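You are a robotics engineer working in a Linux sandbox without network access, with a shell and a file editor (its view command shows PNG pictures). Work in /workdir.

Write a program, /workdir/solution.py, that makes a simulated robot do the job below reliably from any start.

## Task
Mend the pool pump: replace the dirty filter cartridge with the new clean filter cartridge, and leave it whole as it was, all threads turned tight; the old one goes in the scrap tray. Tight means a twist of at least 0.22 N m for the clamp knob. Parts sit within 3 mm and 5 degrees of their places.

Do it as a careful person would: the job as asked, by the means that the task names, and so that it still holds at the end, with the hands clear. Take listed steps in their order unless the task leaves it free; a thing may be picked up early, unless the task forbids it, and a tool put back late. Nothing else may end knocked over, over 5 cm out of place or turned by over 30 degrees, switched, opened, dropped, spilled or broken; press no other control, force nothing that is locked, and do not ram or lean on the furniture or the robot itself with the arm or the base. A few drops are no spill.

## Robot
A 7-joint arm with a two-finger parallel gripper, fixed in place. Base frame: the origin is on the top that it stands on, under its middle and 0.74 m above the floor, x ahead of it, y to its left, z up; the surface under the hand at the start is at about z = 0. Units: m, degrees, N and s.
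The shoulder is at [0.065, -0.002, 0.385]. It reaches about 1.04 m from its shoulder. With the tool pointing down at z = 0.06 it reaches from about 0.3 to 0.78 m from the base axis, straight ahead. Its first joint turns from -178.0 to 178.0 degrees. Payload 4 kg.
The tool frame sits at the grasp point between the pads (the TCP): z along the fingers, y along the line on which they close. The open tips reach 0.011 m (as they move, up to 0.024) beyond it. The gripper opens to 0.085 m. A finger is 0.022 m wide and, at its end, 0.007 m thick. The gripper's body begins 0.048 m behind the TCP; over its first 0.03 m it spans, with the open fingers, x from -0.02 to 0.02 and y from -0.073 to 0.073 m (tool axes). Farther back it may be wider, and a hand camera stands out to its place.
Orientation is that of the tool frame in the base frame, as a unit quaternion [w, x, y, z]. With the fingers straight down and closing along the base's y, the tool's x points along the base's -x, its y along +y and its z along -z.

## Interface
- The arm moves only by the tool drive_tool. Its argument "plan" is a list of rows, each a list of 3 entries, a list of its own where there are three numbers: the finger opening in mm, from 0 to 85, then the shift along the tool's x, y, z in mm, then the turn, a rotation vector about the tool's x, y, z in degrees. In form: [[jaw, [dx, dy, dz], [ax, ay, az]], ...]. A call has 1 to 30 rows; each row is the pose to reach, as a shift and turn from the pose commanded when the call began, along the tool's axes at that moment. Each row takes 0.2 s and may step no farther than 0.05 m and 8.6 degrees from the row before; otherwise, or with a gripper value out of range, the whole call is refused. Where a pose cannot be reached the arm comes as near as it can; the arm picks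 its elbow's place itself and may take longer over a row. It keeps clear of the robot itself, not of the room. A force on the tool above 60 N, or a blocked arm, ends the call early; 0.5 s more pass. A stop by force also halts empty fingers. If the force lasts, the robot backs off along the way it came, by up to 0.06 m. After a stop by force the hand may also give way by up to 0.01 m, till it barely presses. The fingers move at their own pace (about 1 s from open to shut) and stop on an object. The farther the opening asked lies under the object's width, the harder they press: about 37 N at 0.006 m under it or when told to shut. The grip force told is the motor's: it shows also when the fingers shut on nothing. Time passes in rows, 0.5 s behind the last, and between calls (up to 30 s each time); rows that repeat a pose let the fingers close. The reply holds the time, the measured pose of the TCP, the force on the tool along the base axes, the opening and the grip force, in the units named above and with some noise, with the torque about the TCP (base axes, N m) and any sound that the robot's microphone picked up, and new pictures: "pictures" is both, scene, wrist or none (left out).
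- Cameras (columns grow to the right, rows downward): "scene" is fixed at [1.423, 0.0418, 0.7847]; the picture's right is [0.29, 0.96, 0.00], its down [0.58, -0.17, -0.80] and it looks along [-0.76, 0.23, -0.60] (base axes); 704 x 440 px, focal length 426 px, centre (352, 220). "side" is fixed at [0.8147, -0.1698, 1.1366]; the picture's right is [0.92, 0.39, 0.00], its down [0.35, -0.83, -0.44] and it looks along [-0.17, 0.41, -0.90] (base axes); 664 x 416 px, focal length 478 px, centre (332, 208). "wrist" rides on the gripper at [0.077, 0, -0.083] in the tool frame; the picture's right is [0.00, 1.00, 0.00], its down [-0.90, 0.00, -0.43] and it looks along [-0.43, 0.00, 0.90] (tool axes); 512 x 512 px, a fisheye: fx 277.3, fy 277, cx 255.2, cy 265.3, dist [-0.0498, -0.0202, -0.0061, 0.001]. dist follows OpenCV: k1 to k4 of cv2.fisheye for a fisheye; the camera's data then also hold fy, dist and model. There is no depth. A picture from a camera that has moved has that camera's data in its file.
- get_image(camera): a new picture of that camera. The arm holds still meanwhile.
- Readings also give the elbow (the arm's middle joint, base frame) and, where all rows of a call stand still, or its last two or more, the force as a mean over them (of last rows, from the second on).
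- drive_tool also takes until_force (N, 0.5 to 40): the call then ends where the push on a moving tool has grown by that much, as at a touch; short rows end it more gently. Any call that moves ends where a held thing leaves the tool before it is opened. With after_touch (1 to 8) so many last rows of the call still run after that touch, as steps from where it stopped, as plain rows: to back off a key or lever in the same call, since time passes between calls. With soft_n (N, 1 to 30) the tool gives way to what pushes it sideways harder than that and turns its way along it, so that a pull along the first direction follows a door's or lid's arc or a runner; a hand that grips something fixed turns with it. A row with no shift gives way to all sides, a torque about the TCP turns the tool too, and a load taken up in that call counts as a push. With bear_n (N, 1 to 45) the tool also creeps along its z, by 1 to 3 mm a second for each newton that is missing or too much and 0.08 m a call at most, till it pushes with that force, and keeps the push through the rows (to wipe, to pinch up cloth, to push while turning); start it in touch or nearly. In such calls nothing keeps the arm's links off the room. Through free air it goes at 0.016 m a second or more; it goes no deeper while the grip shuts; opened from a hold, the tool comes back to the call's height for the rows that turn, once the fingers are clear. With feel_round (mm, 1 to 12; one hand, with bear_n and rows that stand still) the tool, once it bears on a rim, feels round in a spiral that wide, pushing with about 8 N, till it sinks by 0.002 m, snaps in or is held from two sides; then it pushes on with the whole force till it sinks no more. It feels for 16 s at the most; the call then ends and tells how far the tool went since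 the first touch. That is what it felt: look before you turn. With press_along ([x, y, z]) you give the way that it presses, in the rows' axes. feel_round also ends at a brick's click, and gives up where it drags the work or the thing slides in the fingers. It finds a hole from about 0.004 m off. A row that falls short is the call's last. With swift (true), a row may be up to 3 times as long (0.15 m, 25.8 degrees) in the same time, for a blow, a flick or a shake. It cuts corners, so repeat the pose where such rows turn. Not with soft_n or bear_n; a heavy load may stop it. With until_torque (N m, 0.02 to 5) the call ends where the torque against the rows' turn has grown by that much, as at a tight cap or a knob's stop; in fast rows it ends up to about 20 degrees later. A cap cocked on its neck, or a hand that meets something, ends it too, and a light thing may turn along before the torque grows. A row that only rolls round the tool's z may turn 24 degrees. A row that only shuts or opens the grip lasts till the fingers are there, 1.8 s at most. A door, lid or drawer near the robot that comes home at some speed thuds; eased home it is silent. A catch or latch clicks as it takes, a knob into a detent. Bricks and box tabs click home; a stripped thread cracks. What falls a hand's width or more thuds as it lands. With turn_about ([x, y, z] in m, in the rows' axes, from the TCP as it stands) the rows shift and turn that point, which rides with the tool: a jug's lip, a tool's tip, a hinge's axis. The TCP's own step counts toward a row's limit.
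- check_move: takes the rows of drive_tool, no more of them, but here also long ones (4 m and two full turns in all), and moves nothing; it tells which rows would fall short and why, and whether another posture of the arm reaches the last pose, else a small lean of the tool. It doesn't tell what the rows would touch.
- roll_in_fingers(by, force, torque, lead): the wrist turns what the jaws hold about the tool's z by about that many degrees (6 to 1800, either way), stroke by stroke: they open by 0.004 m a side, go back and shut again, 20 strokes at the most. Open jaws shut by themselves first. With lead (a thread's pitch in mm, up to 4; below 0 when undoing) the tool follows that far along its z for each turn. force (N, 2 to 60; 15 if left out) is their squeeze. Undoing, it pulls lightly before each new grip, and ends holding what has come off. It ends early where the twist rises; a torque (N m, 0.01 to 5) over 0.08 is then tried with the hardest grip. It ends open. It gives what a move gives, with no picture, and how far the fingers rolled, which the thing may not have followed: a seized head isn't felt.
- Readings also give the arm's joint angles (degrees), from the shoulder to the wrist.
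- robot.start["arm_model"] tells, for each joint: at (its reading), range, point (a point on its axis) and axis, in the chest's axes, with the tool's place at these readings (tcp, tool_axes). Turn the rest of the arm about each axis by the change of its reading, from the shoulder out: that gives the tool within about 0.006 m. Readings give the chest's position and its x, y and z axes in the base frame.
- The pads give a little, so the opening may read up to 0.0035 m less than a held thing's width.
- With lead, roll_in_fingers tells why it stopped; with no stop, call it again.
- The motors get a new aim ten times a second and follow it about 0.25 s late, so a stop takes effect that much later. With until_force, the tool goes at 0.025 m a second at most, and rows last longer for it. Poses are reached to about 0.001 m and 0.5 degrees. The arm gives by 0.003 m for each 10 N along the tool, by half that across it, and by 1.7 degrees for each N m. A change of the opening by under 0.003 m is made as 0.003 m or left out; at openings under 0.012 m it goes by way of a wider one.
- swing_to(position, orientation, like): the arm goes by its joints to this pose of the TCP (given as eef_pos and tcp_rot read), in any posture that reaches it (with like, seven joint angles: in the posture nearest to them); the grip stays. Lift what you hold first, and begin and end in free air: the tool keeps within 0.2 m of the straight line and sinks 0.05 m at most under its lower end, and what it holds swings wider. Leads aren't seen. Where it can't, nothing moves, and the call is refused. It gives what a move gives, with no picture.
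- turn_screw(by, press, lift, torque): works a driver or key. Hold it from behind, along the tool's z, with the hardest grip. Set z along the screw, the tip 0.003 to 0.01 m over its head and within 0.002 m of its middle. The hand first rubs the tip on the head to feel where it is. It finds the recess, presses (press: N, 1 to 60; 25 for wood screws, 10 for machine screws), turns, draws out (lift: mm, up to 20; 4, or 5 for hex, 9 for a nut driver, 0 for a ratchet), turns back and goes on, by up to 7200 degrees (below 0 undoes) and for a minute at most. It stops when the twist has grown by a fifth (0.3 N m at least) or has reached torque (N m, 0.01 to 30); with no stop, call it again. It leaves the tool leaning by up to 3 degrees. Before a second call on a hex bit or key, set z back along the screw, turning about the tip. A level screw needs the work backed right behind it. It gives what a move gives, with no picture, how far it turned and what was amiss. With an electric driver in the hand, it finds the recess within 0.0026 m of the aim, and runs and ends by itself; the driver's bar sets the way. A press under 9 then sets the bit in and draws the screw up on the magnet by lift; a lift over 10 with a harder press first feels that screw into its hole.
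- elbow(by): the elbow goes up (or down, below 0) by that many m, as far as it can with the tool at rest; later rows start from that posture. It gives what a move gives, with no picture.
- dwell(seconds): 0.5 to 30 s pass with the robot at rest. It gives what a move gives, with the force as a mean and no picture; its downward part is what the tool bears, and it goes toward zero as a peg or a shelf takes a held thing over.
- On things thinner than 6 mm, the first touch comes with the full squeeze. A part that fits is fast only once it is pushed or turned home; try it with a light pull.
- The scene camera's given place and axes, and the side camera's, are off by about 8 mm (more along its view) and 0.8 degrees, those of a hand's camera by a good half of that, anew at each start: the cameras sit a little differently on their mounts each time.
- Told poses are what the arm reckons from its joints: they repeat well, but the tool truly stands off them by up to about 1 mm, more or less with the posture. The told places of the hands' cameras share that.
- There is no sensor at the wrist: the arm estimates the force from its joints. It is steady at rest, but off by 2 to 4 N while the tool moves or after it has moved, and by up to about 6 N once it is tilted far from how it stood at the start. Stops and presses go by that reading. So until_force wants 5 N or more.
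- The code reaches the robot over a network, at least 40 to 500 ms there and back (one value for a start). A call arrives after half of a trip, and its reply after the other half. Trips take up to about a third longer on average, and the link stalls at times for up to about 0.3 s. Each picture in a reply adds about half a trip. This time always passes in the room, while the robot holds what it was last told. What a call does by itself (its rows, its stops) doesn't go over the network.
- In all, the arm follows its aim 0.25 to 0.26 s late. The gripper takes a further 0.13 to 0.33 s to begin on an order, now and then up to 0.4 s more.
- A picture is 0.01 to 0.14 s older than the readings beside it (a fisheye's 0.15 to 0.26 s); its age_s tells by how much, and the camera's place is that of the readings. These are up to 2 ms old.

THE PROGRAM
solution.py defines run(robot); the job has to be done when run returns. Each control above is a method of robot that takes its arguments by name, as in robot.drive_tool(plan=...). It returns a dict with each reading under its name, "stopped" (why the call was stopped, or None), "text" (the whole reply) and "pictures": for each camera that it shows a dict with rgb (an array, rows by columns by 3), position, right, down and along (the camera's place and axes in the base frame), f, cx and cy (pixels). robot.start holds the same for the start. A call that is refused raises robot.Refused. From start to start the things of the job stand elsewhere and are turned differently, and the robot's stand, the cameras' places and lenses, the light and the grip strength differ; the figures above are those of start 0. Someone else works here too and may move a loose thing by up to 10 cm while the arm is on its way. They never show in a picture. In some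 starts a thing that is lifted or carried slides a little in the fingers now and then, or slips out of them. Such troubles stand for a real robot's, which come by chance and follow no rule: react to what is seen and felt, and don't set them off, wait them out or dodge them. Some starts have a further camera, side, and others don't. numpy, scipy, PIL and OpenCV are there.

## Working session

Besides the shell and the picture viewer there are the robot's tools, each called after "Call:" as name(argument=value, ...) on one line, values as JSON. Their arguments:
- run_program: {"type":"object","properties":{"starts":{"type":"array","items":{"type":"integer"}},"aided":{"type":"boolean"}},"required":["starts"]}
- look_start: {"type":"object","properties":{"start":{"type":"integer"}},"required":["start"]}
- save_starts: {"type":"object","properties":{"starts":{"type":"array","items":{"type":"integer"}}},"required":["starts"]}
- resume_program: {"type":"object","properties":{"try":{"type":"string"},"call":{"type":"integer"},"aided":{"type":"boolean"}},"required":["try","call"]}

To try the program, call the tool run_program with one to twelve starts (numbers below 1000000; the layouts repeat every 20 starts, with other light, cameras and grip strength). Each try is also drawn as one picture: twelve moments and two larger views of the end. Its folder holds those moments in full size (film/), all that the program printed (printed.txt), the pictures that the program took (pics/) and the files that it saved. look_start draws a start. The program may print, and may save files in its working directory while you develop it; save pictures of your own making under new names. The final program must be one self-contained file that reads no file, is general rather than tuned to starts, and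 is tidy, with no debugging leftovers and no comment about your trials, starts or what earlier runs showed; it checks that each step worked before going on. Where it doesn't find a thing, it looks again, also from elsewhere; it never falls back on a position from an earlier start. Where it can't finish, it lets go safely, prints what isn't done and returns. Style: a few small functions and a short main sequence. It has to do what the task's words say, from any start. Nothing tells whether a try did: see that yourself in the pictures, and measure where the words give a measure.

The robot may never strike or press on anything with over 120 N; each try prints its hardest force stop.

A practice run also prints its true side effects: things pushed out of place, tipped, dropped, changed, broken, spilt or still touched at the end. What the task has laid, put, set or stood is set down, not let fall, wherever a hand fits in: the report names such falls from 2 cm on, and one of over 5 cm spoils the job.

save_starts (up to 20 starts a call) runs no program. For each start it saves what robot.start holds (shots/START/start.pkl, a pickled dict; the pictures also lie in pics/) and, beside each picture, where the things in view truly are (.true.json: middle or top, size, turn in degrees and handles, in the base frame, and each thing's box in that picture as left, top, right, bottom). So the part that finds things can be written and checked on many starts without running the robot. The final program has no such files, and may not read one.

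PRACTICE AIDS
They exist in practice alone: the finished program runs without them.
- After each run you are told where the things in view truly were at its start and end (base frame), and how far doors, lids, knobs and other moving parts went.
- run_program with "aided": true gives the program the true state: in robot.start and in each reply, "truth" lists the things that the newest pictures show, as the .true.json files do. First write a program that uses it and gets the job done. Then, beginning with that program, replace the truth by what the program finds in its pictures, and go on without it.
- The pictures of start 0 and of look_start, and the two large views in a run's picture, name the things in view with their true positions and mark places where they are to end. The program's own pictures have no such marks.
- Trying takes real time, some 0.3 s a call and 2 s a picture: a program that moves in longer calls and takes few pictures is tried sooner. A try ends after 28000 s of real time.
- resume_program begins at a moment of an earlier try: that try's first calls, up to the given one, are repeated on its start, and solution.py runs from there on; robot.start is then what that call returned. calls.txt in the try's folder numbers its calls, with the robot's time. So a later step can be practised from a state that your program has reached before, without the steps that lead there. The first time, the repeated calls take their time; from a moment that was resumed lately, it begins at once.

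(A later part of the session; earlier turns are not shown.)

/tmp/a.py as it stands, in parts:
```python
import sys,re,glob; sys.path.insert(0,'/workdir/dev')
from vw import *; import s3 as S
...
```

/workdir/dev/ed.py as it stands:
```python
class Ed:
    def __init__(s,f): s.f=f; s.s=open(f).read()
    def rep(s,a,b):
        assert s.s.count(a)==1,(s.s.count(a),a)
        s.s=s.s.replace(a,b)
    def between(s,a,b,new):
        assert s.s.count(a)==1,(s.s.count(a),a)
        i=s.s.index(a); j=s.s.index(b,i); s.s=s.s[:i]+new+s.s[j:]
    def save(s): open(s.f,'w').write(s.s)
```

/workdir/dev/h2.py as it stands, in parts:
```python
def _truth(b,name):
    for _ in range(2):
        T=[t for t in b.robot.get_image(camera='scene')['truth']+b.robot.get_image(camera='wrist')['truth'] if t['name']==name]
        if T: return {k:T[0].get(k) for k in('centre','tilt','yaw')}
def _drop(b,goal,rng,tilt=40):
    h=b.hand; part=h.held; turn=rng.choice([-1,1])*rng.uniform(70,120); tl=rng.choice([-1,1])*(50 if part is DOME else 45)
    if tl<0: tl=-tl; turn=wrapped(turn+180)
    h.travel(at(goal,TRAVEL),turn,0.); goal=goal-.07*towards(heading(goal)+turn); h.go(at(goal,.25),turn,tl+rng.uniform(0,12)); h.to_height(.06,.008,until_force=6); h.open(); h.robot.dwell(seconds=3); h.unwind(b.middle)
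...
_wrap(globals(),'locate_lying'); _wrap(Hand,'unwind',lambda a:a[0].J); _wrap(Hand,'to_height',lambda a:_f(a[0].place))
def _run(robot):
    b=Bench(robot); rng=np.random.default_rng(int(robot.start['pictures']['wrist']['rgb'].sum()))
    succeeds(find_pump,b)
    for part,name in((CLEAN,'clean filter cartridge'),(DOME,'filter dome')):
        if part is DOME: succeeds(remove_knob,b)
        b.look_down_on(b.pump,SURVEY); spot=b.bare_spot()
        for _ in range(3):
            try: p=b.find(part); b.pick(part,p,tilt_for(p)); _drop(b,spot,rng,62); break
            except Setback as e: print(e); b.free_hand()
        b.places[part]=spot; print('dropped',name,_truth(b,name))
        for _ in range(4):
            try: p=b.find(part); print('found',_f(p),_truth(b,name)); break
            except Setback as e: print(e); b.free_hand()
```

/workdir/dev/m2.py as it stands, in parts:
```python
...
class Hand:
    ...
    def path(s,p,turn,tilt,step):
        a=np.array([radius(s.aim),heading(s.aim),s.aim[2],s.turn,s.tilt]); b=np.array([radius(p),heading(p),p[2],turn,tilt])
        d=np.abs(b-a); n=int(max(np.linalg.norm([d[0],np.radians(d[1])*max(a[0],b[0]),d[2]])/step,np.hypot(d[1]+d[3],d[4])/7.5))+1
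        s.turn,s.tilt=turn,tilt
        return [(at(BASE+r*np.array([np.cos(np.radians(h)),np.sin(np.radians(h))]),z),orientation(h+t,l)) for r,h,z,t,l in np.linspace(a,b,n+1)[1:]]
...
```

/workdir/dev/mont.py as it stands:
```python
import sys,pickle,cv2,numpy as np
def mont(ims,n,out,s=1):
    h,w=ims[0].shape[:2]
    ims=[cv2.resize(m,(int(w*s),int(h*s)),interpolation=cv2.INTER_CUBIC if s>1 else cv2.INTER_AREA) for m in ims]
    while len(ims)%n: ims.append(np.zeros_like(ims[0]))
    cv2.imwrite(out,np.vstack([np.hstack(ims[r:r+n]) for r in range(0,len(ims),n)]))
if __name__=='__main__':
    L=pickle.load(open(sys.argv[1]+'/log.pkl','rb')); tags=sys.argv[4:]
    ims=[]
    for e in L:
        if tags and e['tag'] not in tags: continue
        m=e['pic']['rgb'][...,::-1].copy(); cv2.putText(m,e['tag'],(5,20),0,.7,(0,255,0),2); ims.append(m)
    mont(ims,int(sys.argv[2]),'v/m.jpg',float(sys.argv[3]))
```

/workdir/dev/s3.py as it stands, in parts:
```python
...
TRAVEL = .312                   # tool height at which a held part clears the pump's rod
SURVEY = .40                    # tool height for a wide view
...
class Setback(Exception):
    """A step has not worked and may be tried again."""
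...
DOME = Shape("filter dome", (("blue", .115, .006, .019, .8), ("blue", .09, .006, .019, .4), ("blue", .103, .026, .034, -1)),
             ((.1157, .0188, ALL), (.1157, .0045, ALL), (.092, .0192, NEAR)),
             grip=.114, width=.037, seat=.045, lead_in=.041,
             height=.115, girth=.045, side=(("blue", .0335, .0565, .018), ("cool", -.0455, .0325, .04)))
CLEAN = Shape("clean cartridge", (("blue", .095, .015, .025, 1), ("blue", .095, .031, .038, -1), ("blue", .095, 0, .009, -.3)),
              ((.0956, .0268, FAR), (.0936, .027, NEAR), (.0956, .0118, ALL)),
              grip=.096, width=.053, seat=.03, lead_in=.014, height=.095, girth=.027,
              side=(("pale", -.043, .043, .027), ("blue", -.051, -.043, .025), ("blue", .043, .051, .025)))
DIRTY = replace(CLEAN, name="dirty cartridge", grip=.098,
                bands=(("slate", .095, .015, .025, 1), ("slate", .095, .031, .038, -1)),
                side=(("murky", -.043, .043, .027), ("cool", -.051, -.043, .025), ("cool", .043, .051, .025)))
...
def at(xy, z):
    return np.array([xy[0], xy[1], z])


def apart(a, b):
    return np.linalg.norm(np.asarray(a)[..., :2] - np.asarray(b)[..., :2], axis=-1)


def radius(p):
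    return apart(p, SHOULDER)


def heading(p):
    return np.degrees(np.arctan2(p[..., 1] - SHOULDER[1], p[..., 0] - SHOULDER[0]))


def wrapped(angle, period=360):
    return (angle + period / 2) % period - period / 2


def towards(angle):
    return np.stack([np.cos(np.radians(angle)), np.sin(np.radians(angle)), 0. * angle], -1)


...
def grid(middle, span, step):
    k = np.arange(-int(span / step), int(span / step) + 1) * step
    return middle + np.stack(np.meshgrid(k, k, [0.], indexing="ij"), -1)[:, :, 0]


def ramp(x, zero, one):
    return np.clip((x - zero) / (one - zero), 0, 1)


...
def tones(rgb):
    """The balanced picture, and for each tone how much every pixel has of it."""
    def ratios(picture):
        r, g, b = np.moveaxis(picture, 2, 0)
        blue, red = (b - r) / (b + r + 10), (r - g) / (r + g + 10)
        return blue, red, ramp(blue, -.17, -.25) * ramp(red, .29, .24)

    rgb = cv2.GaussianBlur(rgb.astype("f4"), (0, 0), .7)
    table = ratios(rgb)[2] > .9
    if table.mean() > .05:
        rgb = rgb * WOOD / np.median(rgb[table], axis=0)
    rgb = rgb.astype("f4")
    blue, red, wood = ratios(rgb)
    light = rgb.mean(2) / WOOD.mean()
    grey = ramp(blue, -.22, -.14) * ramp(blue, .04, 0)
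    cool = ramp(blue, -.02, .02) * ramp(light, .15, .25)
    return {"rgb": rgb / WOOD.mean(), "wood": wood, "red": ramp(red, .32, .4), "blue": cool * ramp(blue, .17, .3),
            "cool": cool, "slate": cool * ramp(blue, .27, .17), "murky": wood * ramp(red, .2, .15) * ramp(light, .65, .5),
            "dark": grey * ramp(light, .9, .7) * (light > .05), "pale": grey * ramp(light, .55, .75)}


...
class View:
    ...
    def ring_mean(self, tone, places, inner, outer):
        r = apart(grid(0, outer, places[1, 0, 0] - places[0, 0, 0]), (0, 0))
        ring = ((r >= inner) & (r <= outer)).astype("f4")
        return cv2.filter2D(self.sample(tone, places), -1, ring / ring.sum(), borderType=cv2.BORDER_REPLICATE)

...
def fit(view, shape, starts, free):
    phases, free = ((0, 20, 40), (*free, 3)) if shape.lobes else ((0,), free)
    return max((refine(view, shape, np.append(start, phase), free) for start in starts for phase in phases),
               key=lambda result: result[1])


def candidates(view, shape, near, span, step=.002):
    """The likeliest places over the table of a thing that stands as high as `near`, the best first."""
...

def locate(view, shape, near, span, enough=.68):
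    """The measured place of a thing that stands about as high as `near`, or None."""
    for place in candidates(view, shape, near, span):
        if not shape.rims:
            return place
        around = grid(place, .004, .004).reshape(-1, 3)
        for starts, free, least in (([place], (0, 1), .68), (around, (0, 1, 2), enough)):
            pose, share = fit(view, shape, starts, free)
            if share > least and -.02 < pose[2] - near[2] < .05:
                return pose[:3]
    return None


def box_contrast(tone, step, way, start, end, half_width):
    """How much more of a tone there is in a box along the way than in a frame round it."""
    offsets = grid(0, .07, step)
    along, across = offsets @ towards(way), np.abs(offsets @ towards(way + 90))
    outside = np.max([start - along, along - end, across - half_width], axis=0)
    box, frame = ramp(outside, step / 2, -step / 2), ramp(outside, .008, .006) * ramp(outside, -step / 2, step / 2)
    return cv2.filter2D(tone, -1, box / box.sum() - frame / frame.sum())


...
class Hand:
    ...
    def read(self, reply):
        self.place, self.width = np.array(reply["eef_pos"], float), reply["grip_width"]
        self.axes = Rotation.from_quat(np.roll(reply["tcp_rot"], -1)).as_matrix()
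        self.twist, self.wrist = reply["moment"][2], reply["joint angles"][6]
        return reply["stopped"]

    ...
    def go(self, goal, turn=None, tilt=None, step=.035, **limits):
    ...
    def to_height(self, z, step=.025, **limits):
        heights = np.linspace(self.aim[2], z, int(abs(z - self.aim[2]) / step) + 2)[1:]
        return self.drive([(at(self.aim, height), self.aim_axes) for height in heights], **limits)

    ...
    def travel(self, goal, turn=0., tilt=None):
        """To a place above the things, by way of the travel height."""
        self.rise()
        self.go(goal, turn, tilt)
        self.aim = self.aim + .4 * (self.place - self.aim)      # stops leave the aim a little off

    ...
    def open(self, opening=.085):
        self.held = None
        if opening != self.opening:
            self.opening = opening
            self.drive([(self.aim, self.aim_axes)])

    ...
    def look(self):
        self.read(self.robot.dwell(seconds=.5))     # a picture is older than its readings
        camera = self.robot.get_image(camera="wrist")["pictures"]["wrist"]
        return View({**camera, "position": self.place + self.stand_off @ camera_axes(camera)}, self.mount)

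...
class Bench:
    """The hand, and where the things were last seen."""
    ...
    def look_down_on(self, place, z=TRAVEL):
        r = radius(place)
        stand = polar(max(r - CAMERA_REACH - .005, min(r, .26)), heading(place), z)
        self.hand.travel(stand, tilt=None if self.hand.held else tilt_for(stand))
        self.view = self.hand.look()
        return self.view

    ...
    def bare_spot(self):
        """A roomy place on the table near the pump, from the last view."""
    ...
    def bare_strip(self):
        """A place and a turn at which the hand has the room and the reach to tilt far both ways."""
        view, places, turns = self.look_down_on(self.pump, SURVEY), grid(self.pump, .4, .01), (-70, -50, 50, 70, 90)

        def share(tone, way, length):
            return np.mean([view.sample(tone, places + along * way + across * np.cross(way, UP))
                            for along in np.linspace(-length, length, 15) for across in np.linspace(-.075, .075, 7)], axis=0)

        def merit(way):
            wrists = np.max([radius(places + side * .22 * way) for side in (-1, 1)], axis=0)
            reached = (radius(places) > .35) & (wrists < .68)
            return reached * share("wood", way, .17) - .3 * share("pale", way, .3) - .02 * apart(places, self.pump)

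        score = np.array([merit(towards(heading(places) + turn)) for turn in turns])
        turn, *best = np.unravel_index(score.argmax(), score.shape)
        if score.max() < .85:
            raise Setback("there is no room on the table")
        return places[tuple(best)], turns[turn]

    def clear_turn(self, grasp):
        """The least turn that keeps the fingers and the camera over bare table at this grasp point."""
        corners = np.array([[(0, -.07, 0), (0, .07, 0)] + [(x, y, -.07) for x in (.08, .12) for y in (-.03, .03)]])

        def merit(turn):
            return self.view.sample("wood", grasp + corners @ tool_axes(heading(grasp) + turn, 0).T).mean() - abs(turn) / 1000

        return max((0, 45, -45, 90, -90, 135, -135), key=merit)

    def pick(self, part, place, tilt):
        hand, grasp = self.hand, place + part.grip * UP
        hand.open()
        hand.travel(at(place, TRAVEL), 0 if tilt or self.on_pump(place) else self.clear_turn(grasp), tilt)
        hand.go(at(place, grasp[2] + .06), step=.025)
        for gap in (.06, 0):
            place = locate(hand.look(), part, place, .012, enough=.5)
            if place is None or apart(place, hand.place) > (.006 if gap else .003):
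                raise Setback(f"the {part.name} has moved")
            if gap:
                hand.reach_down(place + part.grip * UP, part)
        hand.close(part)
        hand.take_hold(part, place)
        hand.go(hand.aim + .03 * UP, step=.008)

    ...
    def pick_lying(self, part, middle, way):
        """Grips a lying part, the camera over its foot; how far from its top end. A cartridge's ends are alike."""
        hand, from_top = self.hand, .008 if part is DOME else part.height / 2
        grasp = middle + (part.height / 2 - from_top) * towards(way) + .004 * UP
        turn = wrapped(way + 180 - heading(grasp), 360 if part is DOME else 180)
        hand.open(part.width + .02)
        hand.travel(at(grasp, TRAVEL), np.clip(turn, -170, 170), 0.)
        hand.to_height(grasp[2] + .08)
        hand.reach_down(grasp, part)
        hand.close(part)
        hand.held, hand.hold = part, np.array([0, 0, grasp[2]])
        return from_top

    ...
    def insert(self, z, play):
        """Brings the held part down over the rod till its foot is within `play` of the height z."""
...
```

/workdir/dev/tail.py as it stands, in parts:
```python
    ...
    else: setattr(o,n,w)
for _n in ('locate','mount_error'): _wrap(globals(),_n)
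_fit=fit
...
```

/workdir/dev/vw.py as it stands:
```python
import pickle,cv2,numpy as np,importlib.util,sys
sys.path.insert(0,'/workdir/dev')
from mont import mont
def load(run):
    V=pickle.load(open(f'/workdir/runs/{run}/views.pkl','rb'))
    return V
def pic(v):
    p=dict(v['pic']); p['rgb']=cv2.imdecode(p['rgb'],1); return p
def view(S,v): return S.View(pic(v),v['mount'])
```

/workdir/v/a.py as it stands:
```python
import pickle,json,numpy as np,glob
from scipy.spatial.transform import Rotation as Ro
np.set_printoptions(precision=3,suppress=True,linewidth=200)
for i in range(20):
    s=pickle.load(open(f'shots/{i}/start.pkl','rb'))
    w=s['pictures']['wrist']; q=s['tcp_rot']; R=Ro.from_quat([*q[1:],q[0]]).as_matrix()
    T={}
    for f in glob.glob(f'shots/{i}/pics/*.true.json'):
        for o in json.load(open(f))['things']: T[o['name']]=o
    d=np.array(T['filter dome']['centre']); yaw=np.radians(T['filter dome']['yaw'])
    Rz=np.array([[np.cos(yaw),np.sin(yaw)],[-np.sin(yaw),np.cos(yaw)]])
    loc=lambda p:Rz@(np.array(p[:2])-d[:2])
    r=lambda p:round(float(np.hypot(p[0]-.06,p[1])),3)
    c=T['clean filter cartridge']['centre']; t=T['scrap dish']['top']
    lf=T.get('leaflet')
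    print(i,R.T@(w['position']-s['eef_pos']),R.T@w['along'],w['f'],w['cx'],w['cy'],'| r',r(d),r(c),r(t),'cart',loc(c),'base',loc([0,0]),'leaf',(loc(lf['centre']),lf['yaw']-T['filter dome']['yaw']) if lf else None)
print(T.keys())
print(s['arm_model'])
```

```bash
cd /workdir && cat > /tmp/e.py <<'E'
import sys; sys.path.insert(0,'/workdir/dev')
from ed import Ed
e=Ed('/workdir/dev/s3.py')
e.rep('"blue": cool * ramp(blue, .17, .3)','"blue": cool * ramp(blue, .14, .26)')
e.rep('"slate": cool * ramp(blue, .27, .17)','"slate": cool * ramp(blue, .19, .12)')
e.between('def locate(view','def box_contrast','''def measure(view, shape, near, enough=.68):
    """The place of a thing that stands within a few millimetres of `near`, from its rims; or None."""
    around = grid(near, .004, .004).reshape(-1, 3)
    for starts, free, least in (([near], (0, 1), .68), (around, (0, 1, 2), enough)):
        pose, share = fit(view, shape, starts, free)
        if share > least and -.02 < pose[2] - near[2] < .05:
            return pose[:3]
    return None


def locate(view, shape, near, span):
    """The measured place of a thing that stands about as high as `near`, or None."""
    for candidate in candidates(view, shape, near, span):
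        place = measure(view, shape, candidate) if shape.rims else candidate
        if place is not None:
            return place
    return None


''')
e.rep("locate(hand.look(), part, place, .012, enough=.5)","measure(hand.look(), part, place, enough=.5)")
e.rep('''            reached = (radius(places) > .35) & (wrists < .68)
            return reached * share("wood", way, .17) - .3 * share("pale", way, .3) - .02 * apart(places, self.pump)

        score = np.array([merit(towards(heading(places) + turn)) for turn in turns])
''','''            return (wrists < .68) * share("wood", way, .17) - .3 * share("pale", way, .3)

        fits = (radius(places) > .35) & (view.ring_mean("wood", places, 0, .06) > .96)
        aside = ramp(np.abs(heading(places) - self.middle), 25, 60)       # far aside, the elbow may meet a wall
        score = fits * np.array([merit(towards(heading(places) + turn)) for turn in turns]) - .15 * aside
''')
e.rep("if score.max() < .85:","if score.max() < .75:")
e.rep('''    def clear_turn(self, grasp):
        """The least turn that keeps the fingers and the camera over bare table at this grasp point."""''','''    def clear_turn(self, grasp, turns=(0, 45, -45, 90, -90, 135, -135)):
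        """The least of the turns that keeps the fingers and the camera over bare table at this grasp point."""''')
e.rep("max((0, 45, -45, 90, -90, 135, -135), key=merit)","max(turns, key=merit)")
e.rep('''        turn = wrapped(way + 180 - heading(grasp), 360 if part is DOME else 180)
''','''        turn = self.clear_turn(grasp, [wrapped(way + end - heading(grasp)) for end in ((180,) if part is DOME else (0, 180))])
''')
e.rep('''def wrapped(angle, period=360):
    return (angle + period / 2) % period - period / 2''','''def wrapped(angle):
    return (angle + 180) % 360 - 180''')
e.save()
E
python3 /tmp/e.py; sed -i "s/for _n in ('locate','mount_error')/for _n in ('locate','measure','mount_error')/" dev/tail.py; python3 /tmp/a.py | grep -v "ratio\|light"
```

```text
('clean', '0.012') 113
    own [0.83 0.84 0.9  1.   1.   1.   1.  ]
    asClean [0.83 0.84 0.9  1.   1.   1.   1.  ]
    asDirty [-0.    0.    0.01  0.02  0.03  0.07  0.09]
('clean', '0.13') 99
    own [0.82 0.92 0.98 1.   1.   1.   1.  ]
    asClean [0.82 0.92 0.98 1.   1.   1.   1.  ]
    asDirty [-0.03 -0.    0.01  0.04  0.05  0.06  0.07]
('dirty', '0.012') 86
    own [0.77 0.81 0.86 0.92 0.99 1.   1.  ]
    asClean [-0.    0.    0.    0.    0.02  0.03  0.04]
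    asDirty [0.77 0.81 0.86 0.92 0.99 1.   1.  ]
('dirty', '0.13') 67
    own [0.75 0.81 0.92 0.99 1.   1.   1.  ]
    asClean [-0. -0.  0.  0.  0.  0.  0.]
    asDirty [0.75 0.81 0.92 0.99 1.   1.   1.  ]
('filte', '0.012') 164
    own [0.64 0.77 0.88 0.98 1.08 1.11 1.12]
    asClean [0.07 0.17 0.21 0.33 0.55 0.58 0.59]
    asDirty [-0.18 -0.17 -0.14  0.01  0.15  0.2   0.21]
('filte', '0.13') 156
    own [0.81 1.06 1.11 1.17 1.2  1.2  1.2 ]
    asClean [0.12 0.21 0.23 0.33 0.49 0.52 0.54]
    asDirty [-0.6  -0.57 -0.45  0.02  0.16  0.22  0.31]
("pump'", '0.13') 22
    own [0.99 0.99 0.99 1.   1.   1.   1.  ]
    asClean [0.8  0.8  0.8  0.81 0.82 0.82 0.82]
    asDirty [-0.82 -0.82 -0.79 -0.74 -0.67 -0.6  -0.57]
```

```bash
cd /workdir && cat > /tmp/e.py <<'E'
import sys; sys.path.insert(0,'/workdir/dev')
from ed import Ed
e=Ed('/workdir/dev/s3.py')
e.rep('''        hand.to_height(grasp[2] + .08)
''','')
e.save()
E
python3 /tmp/e.py
python3 - <<'E'
s=open('/workdir/dev/h2.py').read()
s=s[:s.index('def _run(robot)')]
s+='''
_low=Bench.lower; _todo=[]
def _lo(b,goal,*a,**k):
    h=b.hand; part=h.held
    if part in _todo and (part is not DOME or goal[2]>0):
        _todo.remove(part); rng=np.random.default_rng(int(b.robot.start['pictures']['wrist']['rgb'].sum())+len(_todo))
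        if part is DIRTY and rng.random()<.4 and radius(goal)<.6:
            h.travel(at(goal,TRAVEL),90,0.); g=goal-.05*towards(heading(goal)+90); h.go(at(g,.25),90,55.); h.to_height(.06,.008,until_force=6); h.open(); b.robot.dwell(seconds=3)
        else:
            b.look_down_on(b.pump,SURVEY); _drop(b,b.bare_spot(),rng)
        raise Setback('TEST drop '+part.name+str(_truth(b,{DOME:'filter dome',CLEAN:'clean filter cartridge',DIRTY:'dirty filter cartridge'}[part])))
    return _low(b,goal,*a,**k)
Bench.lower=_lo
_run0=_run
def _run(robot):
    _todo.extend([DIRTY,(CLEAN,DOME)[int(robot.start['pictures']['wrist']['rgb'].sum())%2]]); _run0(robot)
'''
open('/workdir/dev/h5.py','w').write(s)
E
cat dev/s3.py dev/tail.py dev/h5.py > solution.py; python3 -c "import solution"
```

```text
(no output)
```

Call:
run_program(starts=[2,4,5,7,8,9,11,12], aided=true)

```text
start 2: the program ran to its end; ended at 861 s after 523 calls; force stops 0; side effects: none; picture: runs/023_start2/film.png
truly, at the start (base frame, m): clean filter cartridge middle [0.51, -0.364, 0.048], turned 171.0 degrees; filter dome middle [0.477, -0.088, 0.103], turned -45.0 degrees; clamp knob middle [0.477, -0.088, 0.172], turned -45.0 degrees; dirty filter cartridge middle [0.477, -0.088, 0.078], turned -45.0 degrees; scrap dish top [0.293, 0.096, 0.004], turned -45.0 degrees
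truly, at the end (base frame, m): clean filter cartridge middle [0.478, -0.088, 0.078], turned -36.0 degrees; filter dome middle [0.477, -0.088, 0.103], turned 179.0 degrees; clamp knob middle [0.478, -0.088, 0.172], turned -134.0 degrees; dirty filter cartridge middle [0.298, 0.092, 0.052], turned -105.0 degrees; scrap dish top [0.293, 0.096, 0.004], turned -45.0 degrees; pool pump middle [0.515, -0.126, 0.086], turned -45.0 degrees
243s Setback: TEST drop dirty cartridge{'centre': [0.429, -0.334, 0.027], 'tilt': 90, 'yaw': -49.0}.
341s Setback: the dirty cartridge had fallen over.
506s Setback: TEST drop filter dome{'centre': [0.528, 0.078, 0.045], 'tilt': 90, 'yaw': -160.0}.
643s Setback: the filter dome had fallen over.
850s The knob withstands 0.69 N m.
857s The clean cartridge is in, the knob is tight and the dirty cartridge is in the tray.
end 861s feels 0

start 4: the program ran to its end; ended at 870 s after 507 calls; force stops 0; side effects: none; picture: runs/023_start4/film.png
truly, at the start (base frame, m): clean filter cartridge middle [0.441, -0.235, 0.048], turned 170.0 degrees; filter dome middle [0.513, -0.124, 0.103], turned -45.0 degrees; clamp knob middle [0.513, -0.124, 0.172], turned -45.0 degrees; dirty filter cartridge middle [0.513, -0.124, 0.078], turned -45.0 degrees; scrap dish top [0.329, 0.06, 0.004], turned -45.0 degrees; scrap tray middle [0.329, 0.06, 0.018], turned -45.0 degrees
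truly, at the end (base frame, m): clean filter cartridge middle [0.512, -0.122, 0.078], turned -128.0 degrees; filter dome middle [0.512, -0.123, 0.103], turned -141.0 degrees; clamp knob middle [0.513, -0.123, 0.172], turned -132.0 degrees; dirty filter cartridge middle [0.333, 0.056, 0.052], turned 23.0 degrees; scrap dish top [0.328, 0.06, 0.004], turned -45.0 degrees; pool pump middle [0.551, -0.161, 0.086], turned -45.0 degrees
246s Setback: TEST drop dirty cartridge{'centre': [0.301, 0.061, 0.031], 'tilt': 90, 'yaw': 178.0}.
362s Setback: the dirty cartridge had fallen over.
518s Setback: TEST drop filter dome{'centre': [0.437, -0.314, 0.045], 'tilt': 90, 'yaw': -43.0}.
654s Setback: the filter dome had fallen over.
859s The knob withstands 0.59 N m.
866s The clean cartridge is in, the knob is tight and the dirty cartridge is in the tray.
end 870s feels 0

start 5: the program ran to its end; ended at 452 s after 314 calls; force stops 0; side effects: none; picture: runs/023_start5/film.png
truly, at the start (base frame, m): clean filter cartridge middle [0.731, -0.328, 0.048], turned 61.0 degrees; filter dome middle [0.513, -0.124, 0.103], turned -45.0 degrees; clamp knob middle [0.513, -0.124, 0.172], turned -45.0 degrees; dirty filter cartridge middle [0.513, -0.124, 0.078], turned -45.0 degrees; scrap dish top [0.329, 0.06, 0.004], turned -45.0 degrees; pool pump middle [0.551, -0.161, 0.086], turned -45.0 degrees
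truly, at the end (base frame, m): clean filter cartridge middle [0.731, -0.328, 0.048], turned 61.0 degrees; filter dome middle [0.373, -0.235, 0.058], turned -66.0 degrees; clamp knob middle [0.623, 0.016, 0.012], turned -82.0 degrees; dirty filter cartridge middle [0.344, 0.066, 0.031], turned 2.0 degrees; scrap dish top [0.329, 0.06, 0.004], turned -45.0 degrees; pool pump middle [0.55, -0.161, 0.086], turned -45.0 degrees
225s Setback: TEST drop dirty cartridge{'centre': [0.344, 0.066, 0.031], 'tilt': 90, 'yaw': 2.0}.
264s Setback: the scrap tray is nowhere to be seen.
294s Setback: the scrap tray is nowhere to be seen.
326s Setback: the scrap tray is nowhere to be seen.
354s Setback: the scrap tray is nowhere to be seen.
384s Setback: the scrap tray is nowhere to be seen.
415s Setback: the scrap tray is nowhere to be seen.
447s Setback: the scrap tray is nowhere to be seen.
450s Not done: put the dirty cartridge in the scrap tray; fit the clean cartridge; put the dome back; set the knob on its thread; turn the knob tight.
end 452s feels 0

start 7: the program ran to its end; ended at 772 s after 524 calls; force stops 0; side effects: none; picture: runs/023_start7/film.png
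truly, at the start (base frame, m): clean filter cartridge middle [0.716, 0.155, 0.048], turned -104.0 degrees; filter dome middle [0.5, 0.275, 0.103], turned 0.0 degrees; clamp knob middle [0.5, 0.275, 0.172], turned 0.0 degrees; dirty filter cartridge middle [0.5, 0.275, 0.078], turned 0.0 degrees; scrap dish top [0.24, 0.275, 0.004], turned 0.0 degrees; pool pump middle [0.554, 0.275, 0.086], turned 0.0 degrees; scrap tray middle [0.24, 0.275, 0.018], turned 0.0 degrees
truly, at the end (base frame, m): clean filter cartridge middle [0.716, 0.155, 0.048], turned -104.0 degrees; filter dome middle [0.47, 0.45, 0.058], turned -74.0 degrees; clamp knob middle [0.5, 0.1, 0.012], turned -87.0 degrees; dirty filter cartridge middle [0.682, 0.069, 0.027], turned 19.0 degrees; scrap dish top [0.24, 0.275, 0.004], turned 0.0 degrees; pool pump middle [0.554, 0.275, 0.086], turned 0.0 degrees; scrap tray middle [0.24, 0.275, 0.018], turned 0.0 degrees
256s Setback: TEST drop dirty cartridge{'centre': [0.682, 0.069, 0.027], 'tilt': 90, 'yaw': 19.0}.
331s Setback: the dirty cartridge is nowhere to be seen.
406s Setback: the dirty cartridge is nowhere to be seen.
478s Setback: the dirty cartridge is nowhere to be seen.
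553s Setback: the dirty cartridge is nowhere to be seen.
626s Setback: the dirty cartridge is nowhere to be seen.
699s Setback: the dirty cartridge is nowhere to be seen.
766s Setback: the dirty cartridge is nowhere to be seen.
770s Not done: put the dirty cartridge in the scrap tray; fit the clean cartridge; put the dome back; set the knob on its thread; turn the knob tight.
end 772s feels 0

start 8: the program ran to its end; ended at 891 s after 492 calls; force stops 0; side effects: none; picture: runs/023_start8/film.png
truly, at the start (base frame, m): clean filter cartridge middle [0.791, 0.221, 0.048], turned 91.0 degrees; filter dome middle [0.5, 0.275, 0.103], turned 0.0 degrees; clamp knob middle [0.5, 0.275, 0.172], turned 0.0 degrees; dirty filter cartridge middle [0.5, 0.275, 0.078], turned 0.0 degrees; scrap dish top [0.24, 0.275, 0.004], turned 0.0 degrees
truly, at the end (base frame, m): clean filter cartridge middle [0.5, 0.274, 0.078], turned -49.0 degrees; filter dome middle [0.5, 0.274, 0.103], turned 1.0 degrees; clamp knob middle [0.5, 0.275, 0.172], turned -96.0 degrees; dirty filter cartridge middle [0.241, 0.269, 0.052], turned -70.0 degrees; scrap dish top [0.24, 0.275, 0.004], turned 0.0 degrees; pool pump middle [0.553, 0.275, 0.086], turned 0.0 degrees; scrap tray middle [0.24, 0.275, 0.018], turned 0.0 degrees
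268s Setback: TEST drop dirty cartridge{'centre': [0.622, 0.113, 0.027], 'tilt': 90, 'yaw': -178.0}.
371s Setback: the dirty cartridge had fallen over.
486s Setback: TEST drop clean cartridge{'centre': [0.599, 0.157, 0.027], 'tilt': 90, 'yaw': 17.0}.
609s Setback: the clean cartridge had fallen over.
878s The knob withstands 0.57 N m.
886s The clean cartridge is in, the knob is tight and the dirty cartridge is in the tray.
end 891s feels 0

start 9: the program ran to its end; ended at 402 s after 233 calls; force stops 0; side effects: none; picture: runs/023_start9/film.png
truly, at the start (base frame, m): clean filter cartridge middle [0.293, 0.254, 0.048], turned 106.0 degrees; filter dome middle [0.275, 0.5, 0.103], turned -90.0 degrees; clamp knob middle [0.275, 0.5, 0.172], turned -90.0 degrees; dirty filter cartridge middle [0.275, 0.5, 0.078], turned -90.0 degrees; scrap dish top [0.275, 0.76, 0.004], turned -90.0 degrees; pool pump middle [0.275, 0.446, 0.086], turned -90.0 degrees; leaflet middle [0.562, 0.272, 0.133], turned -90.0 degrees
truly, at the end (base frame, m): clean filter cartridge middle [0.293, 0.254, 0.048], turned 106.0 degrees; filter dome middle [0.1, 0.371, 0.058], turned -74.0 degrees; clamp knob middle [0.1, 0.5, 0.012], turned -130.0 degrees; dirty filter cartridge middle [-0.065, 0.608, 0.027], turned -82.0 degrees; scrap dish top [0.275, 0.76, 0.004], turned -90.0 degrees; pool pump middle [0.275, 0.447, 0.086], turned -90.0 degrees
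253s Setback: TEST drop dirty cartridge{'centre': [-0.065, 0.608, 0.027], 'tilt': 90, 'yaw': -82.0}.
269s Setback: the arm did not get where it was sent.
291s Setback: the arm did not get where it was sent.
312s Setback: the arm did not get where it was sent.
333s Setback: the arm did not get where it was sent.
352s Setback: the arm did not get where it was sent.
373s Setback: the arm did not get where it was sent.
394s Setback: the arm did not get where it was sent.
400s Not done: put the dirty cartridge in the scrap tray; fit the clean cartridge; put the dome back; set the knob on its thread; turn the knob tight.
end 402s feels 0

start 11: the program ran to its end; ended at 901 s after 431 calls; force stops 0; side effects: none; picture: runs/023_start11/film.png
truly, at the start (base frame, m): clean filter cartridge middle [0.613, -0.3, 0.048], turned -40.0 degrees; filter dome middle [0.477, -0.088, 0.103], turned -45.0 degrees; clamp knob middle [0.477, -0.088, 0.172], turned -45.0 degrees; dirty filter cartridge middle [0.477, -0.088, 0.078], turned -45.0 degrees; scrap dish top [0.293, 0.096, 0.004], turned -45.0 degrees; pool pump middle [0.515, -0.126, 0.086], turned -45.0 degrees
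truly, at the end (base frame, m): clean filter cartridge middle [0.479, -0.088, 0.078], turned 159.0 degrees; filter dome middle [0.477, -0.088, 0.103], turned -88.0 degrees; clamp knob middle [0.478, -0.088, 0.172], turned -141.0 degrees; dirty filter cartridge middle [0.296, 0.092, 0.052], turned 57.0 degrees; scrap dish top [0.293, 0.096, 0.004], turned -45.0 degrees; pool pump middle [0.516, -0.126, 0.086], turned -45.0 degrees
294s Setback: TEST drop dirty cartridge{'centre': [0.506, 0.106, 0.048], 'tilt': 0, 'yaw': 49.0}.
439s Setback: TEST drop clean cartridge{'centre': [0.522, 0.152, 0.027], 'tilt': 90, 'yaw': 1.0}.
563s Setback: the clean cartridge had fallen over.
886s The knob withstands 0.75 N m.
895s The clean cartridge is in, the knob is tight and the dirty cartridge is in the tray.
end 901s feels 1

start 12: the program ran to its end; ended at 504 s after 326 calls; force stops 0; side effects: none; picture: runs/023_start12/film.png
truly, at the start (base frame, m): clean filter cartridge middle [0.709, -0.286, 0.048], turned -23.0 degrees; filter dome middle [0.513, -0.124, 0.103], turned -45.0 degrees; clamp knob middle [0.513, -0.124, 0.172], turned -45.0 degrees; dirty filter cartridge middle [0.513, -0.124, 0.078], turned -45.0 degrees; scrap dish top [0.329, 0.06, 0.004], turned -45.0 degrees
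truly, at the end (base frame, m): clean filter cartridge middle [0.709, -0.286, 0.048], turned -23.0 degrees; filter dome middle [0.538, 0.072, 0.058], turned -111.0 degrees; clamp knob middle [0.373, -0.234, 0.012], turned -124.0 degrees; dirty filter cartridge middle [0.328, 0.06, 0.031], turned -176.0 degrees; scrap dish top [0.329, 0.06, 0.004], turned -45.0 degrees; pool pump middle [0.551, -0.161, 0.086], turned -45.0 degrees
245s Setback: TEST drop dirty cartridge{'centre': [0.328, 0.06, 0.031], 'tilt': 90, 'yaw': -176.0}.
289s Setback: the scrap tray is nowhere to be seen.
322s Setback: the scrap tray is nowhere to be seen.
355s Setback: the scrap tray is nowhere to be seen.
390s Setback: the scrap tray is nowhere to be seen.
428s Setback: the scrap tray is nowhere to be seen.
464s Setback: the scrap tray is nowhere to be seen.
498s Setback: the scrap tray is nowhere to be seen.
502s Not done: put the dirty cartridge in the scrap tray; fit the clean cartridge; put the dome back; set the knob on its thread; turn the knob tight.
end 504s feels 0
```

```bash
cd /workdir && f(){ awk -v a=$2 -v b=$3 '$1>a && $1<b' runs/023_start$1/trace.txt | grep -v "fit v\|to_height\|measure" | cut -c1-190; echo; }; f 9 253 292; f 7 256 332 | grep -v "  go"; cat > /tmp/a.py <<'E'
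import sys,re; sys.path.insert(0,'/workdir/dev')
from vw import *; import s3 as S
ims=[]
t=open('runs/023_start7/trace.txt').read()
n=[int(m[1]) for m in re.finditer(r'locate_lying v(\d+) dirty cartridge \[[^\]]*\] 0.04',t)]
V=load('023_start7')
for k in n[:2]:
    v=view(S,V[k]); ims+=[v.picture['rgb'][...,::-1],(np.stack([v.tones[k] for k in('cool','murky','pale')],-1)*255).astype('u1')]
V=load('023_start12'); v=view(S,[v for v in V if v['t']>252][0]); ims+=[v.picture['rgb'][...,::-1],(np.stack([v.tones[k] for k in('cool','murky','red')],-1)*255).astype('u1')]
mont(ims,3,'v/m.jpg',1)
E
python3 /tmp/a.py
```

```text
 253.9   go [237.7 413.4 400. ] turn 0 tilt 0 err [0.2 0.5 0.2] ang 0.4 [65.6, 19.9, -1.6, 83.1, 0.8, 76.8, -0.8] w 85.3
 254.7 unwind  66.74  -> None [65.6, 19.9, -1.6, 83.1, 0.7, 76.8, -0.8]
 258.4 locate v24 scrap tray [268.7 758.3   0. ] 0.13  -> [268.7 762.3   0. ] 
 260.9   go [242.2 424.9 312. ] turn 0 tilt 0 err [ 0.  -0.7  0. ] ang 0.5 [64.8, 25.5, -2.2, 91.7, 0.6, 62.7, -0.1] w 85.3
 262.0 locate v25 dirty cartridge [274.5 500.3  30. ] 0.13  -> None 
 263.0   go [242.2 424.9 312. ] turn 0 tilt 0 err [-0.1 -0.3 -0.2] ang 0.4 [64.9, 25.6, -2.2, 91.5, 0.7, 62.8, -0.2] w 85.3
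 264.1 locate v26 dirty cartridge [274.5 500.3  30. ] 0.13  -> None 
 268.9 PRINT Setback: the arm did not get where it was sent.
 268.9 open   -> None w 85.3 Mz -0.04
 272.6   go [237.7 413.4 400. ] turn 0 tilt 0 err [-1.8  2.7 -1.2] ang 0.3 [44.2, 24.1, -34.5, 81.7, 13.4, 78.5, -12.1] w 85.3
 275.6 unwind  66.74  -> None [65.7, 19.9, -1.0, 83.1, 0.1, 77.0, 0.0]
 279.9 locate v28 scrap tray [268.7 762.3   0. ] 0.13  -> [268.7 760.3   0. ] 
 283.1   go [242.2 424.9 312. ] turn 0 tilt 0 err [ 0.1  1.  -0.2] ang 0.5 [65.8, 25.9, -1.6, 91.0, 1.2, 63.2, -0.9] w 85.3
 284.2 locate v29 dirty cartridge [274.5 500.3  30. ] 0.13  -> None 
 285.2   go [242.2 424.9 312. ] turn 0 tilt 0 err [ 0.4  0.8 -0.3] ang 0.5 [65.8, 25.9, -1.6, 91.1, 1.2, 63.2, -0.8] w 85.3
 286.3 locate v30 dirty cartridge [274.5 500.3  30. ] 0.13  -> None 
 291.1 PRINT Setback: the arm did not get where it was sent.
 291.1 open   -> None w 85.3 Mz -0.08

 256.4 unwind  32  -> None [32.4, 20.0, 0.6, 82.9, -0.1, 77.3, 0.4]
 256.4 PRINT Setback: TEST drop dirty cartridge{'centre': [0.682, 0.069, 0.027], 'tilt': 90, 'yaw': 19.0}.
 256.4 open   -> None w 85.1 Mz 0.02
 258.4 unwind  32  -> None [32.0, 19.8, 0.5, 83.2, -0.4, 76.8, 0.7]
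 261.8 locate v24 scrap tray [248.5 268.6   0. ] 0.13  -> [242.5 270.6   0. ] 
 265.4 locate v25 dirty cartridge [500.5 274.6  30. ] 0.13  -> None 
 267.6 locate v26 dirty cartridge [500.5 274.6  30. ] 0.13  -> None 
 270.7 locate v28 dirty cartridge [500.5 438.6   0. ] 0.13  -> None 
 282.7 locate v31 dirty cartridge [716.5 154.6   0. ] 0.13  -> None 
 291.6 locate v33 dirty cartridge [472.5 434.6   0. ] 0.13  -> None 
 299.2 locate_lying v36 dirty cartridge [500.5 274.6   0. ] 0.48 0.17  -> ([653.5  76.6  27. ],110) 
 304.8 locate_lying v37 dirty cartridge [653.5  76.6  27. ] 0.04 0.35  -> None 
 310.9 locate_lying v38 dirty cartridge [500.5 274.6   0. ] 0.48 0.17  -> None 
 315.5 locate_lying v39 dirty cartridge [500.5 274.6   0. ] 0.48 0.17  -> None 
 321.0 locate_lying v40 dirty cartridge [500.5 274.6   0. ] 0.48 0.17  -> None 
 326.5 locate_lying v41 dirty cartridge [500.5 274.6   0. ] 0.48 0.17  -> None 
 330.7 locate_lying v42 dirty cartridge [500.5 274.6   0. ] 0.48 0.17  -> None 
 330.7 PRINT Setback: the dirty cartridge is nowhere to be seen.
 330.7 open   -> None w 85.1 Mz 0.16
```

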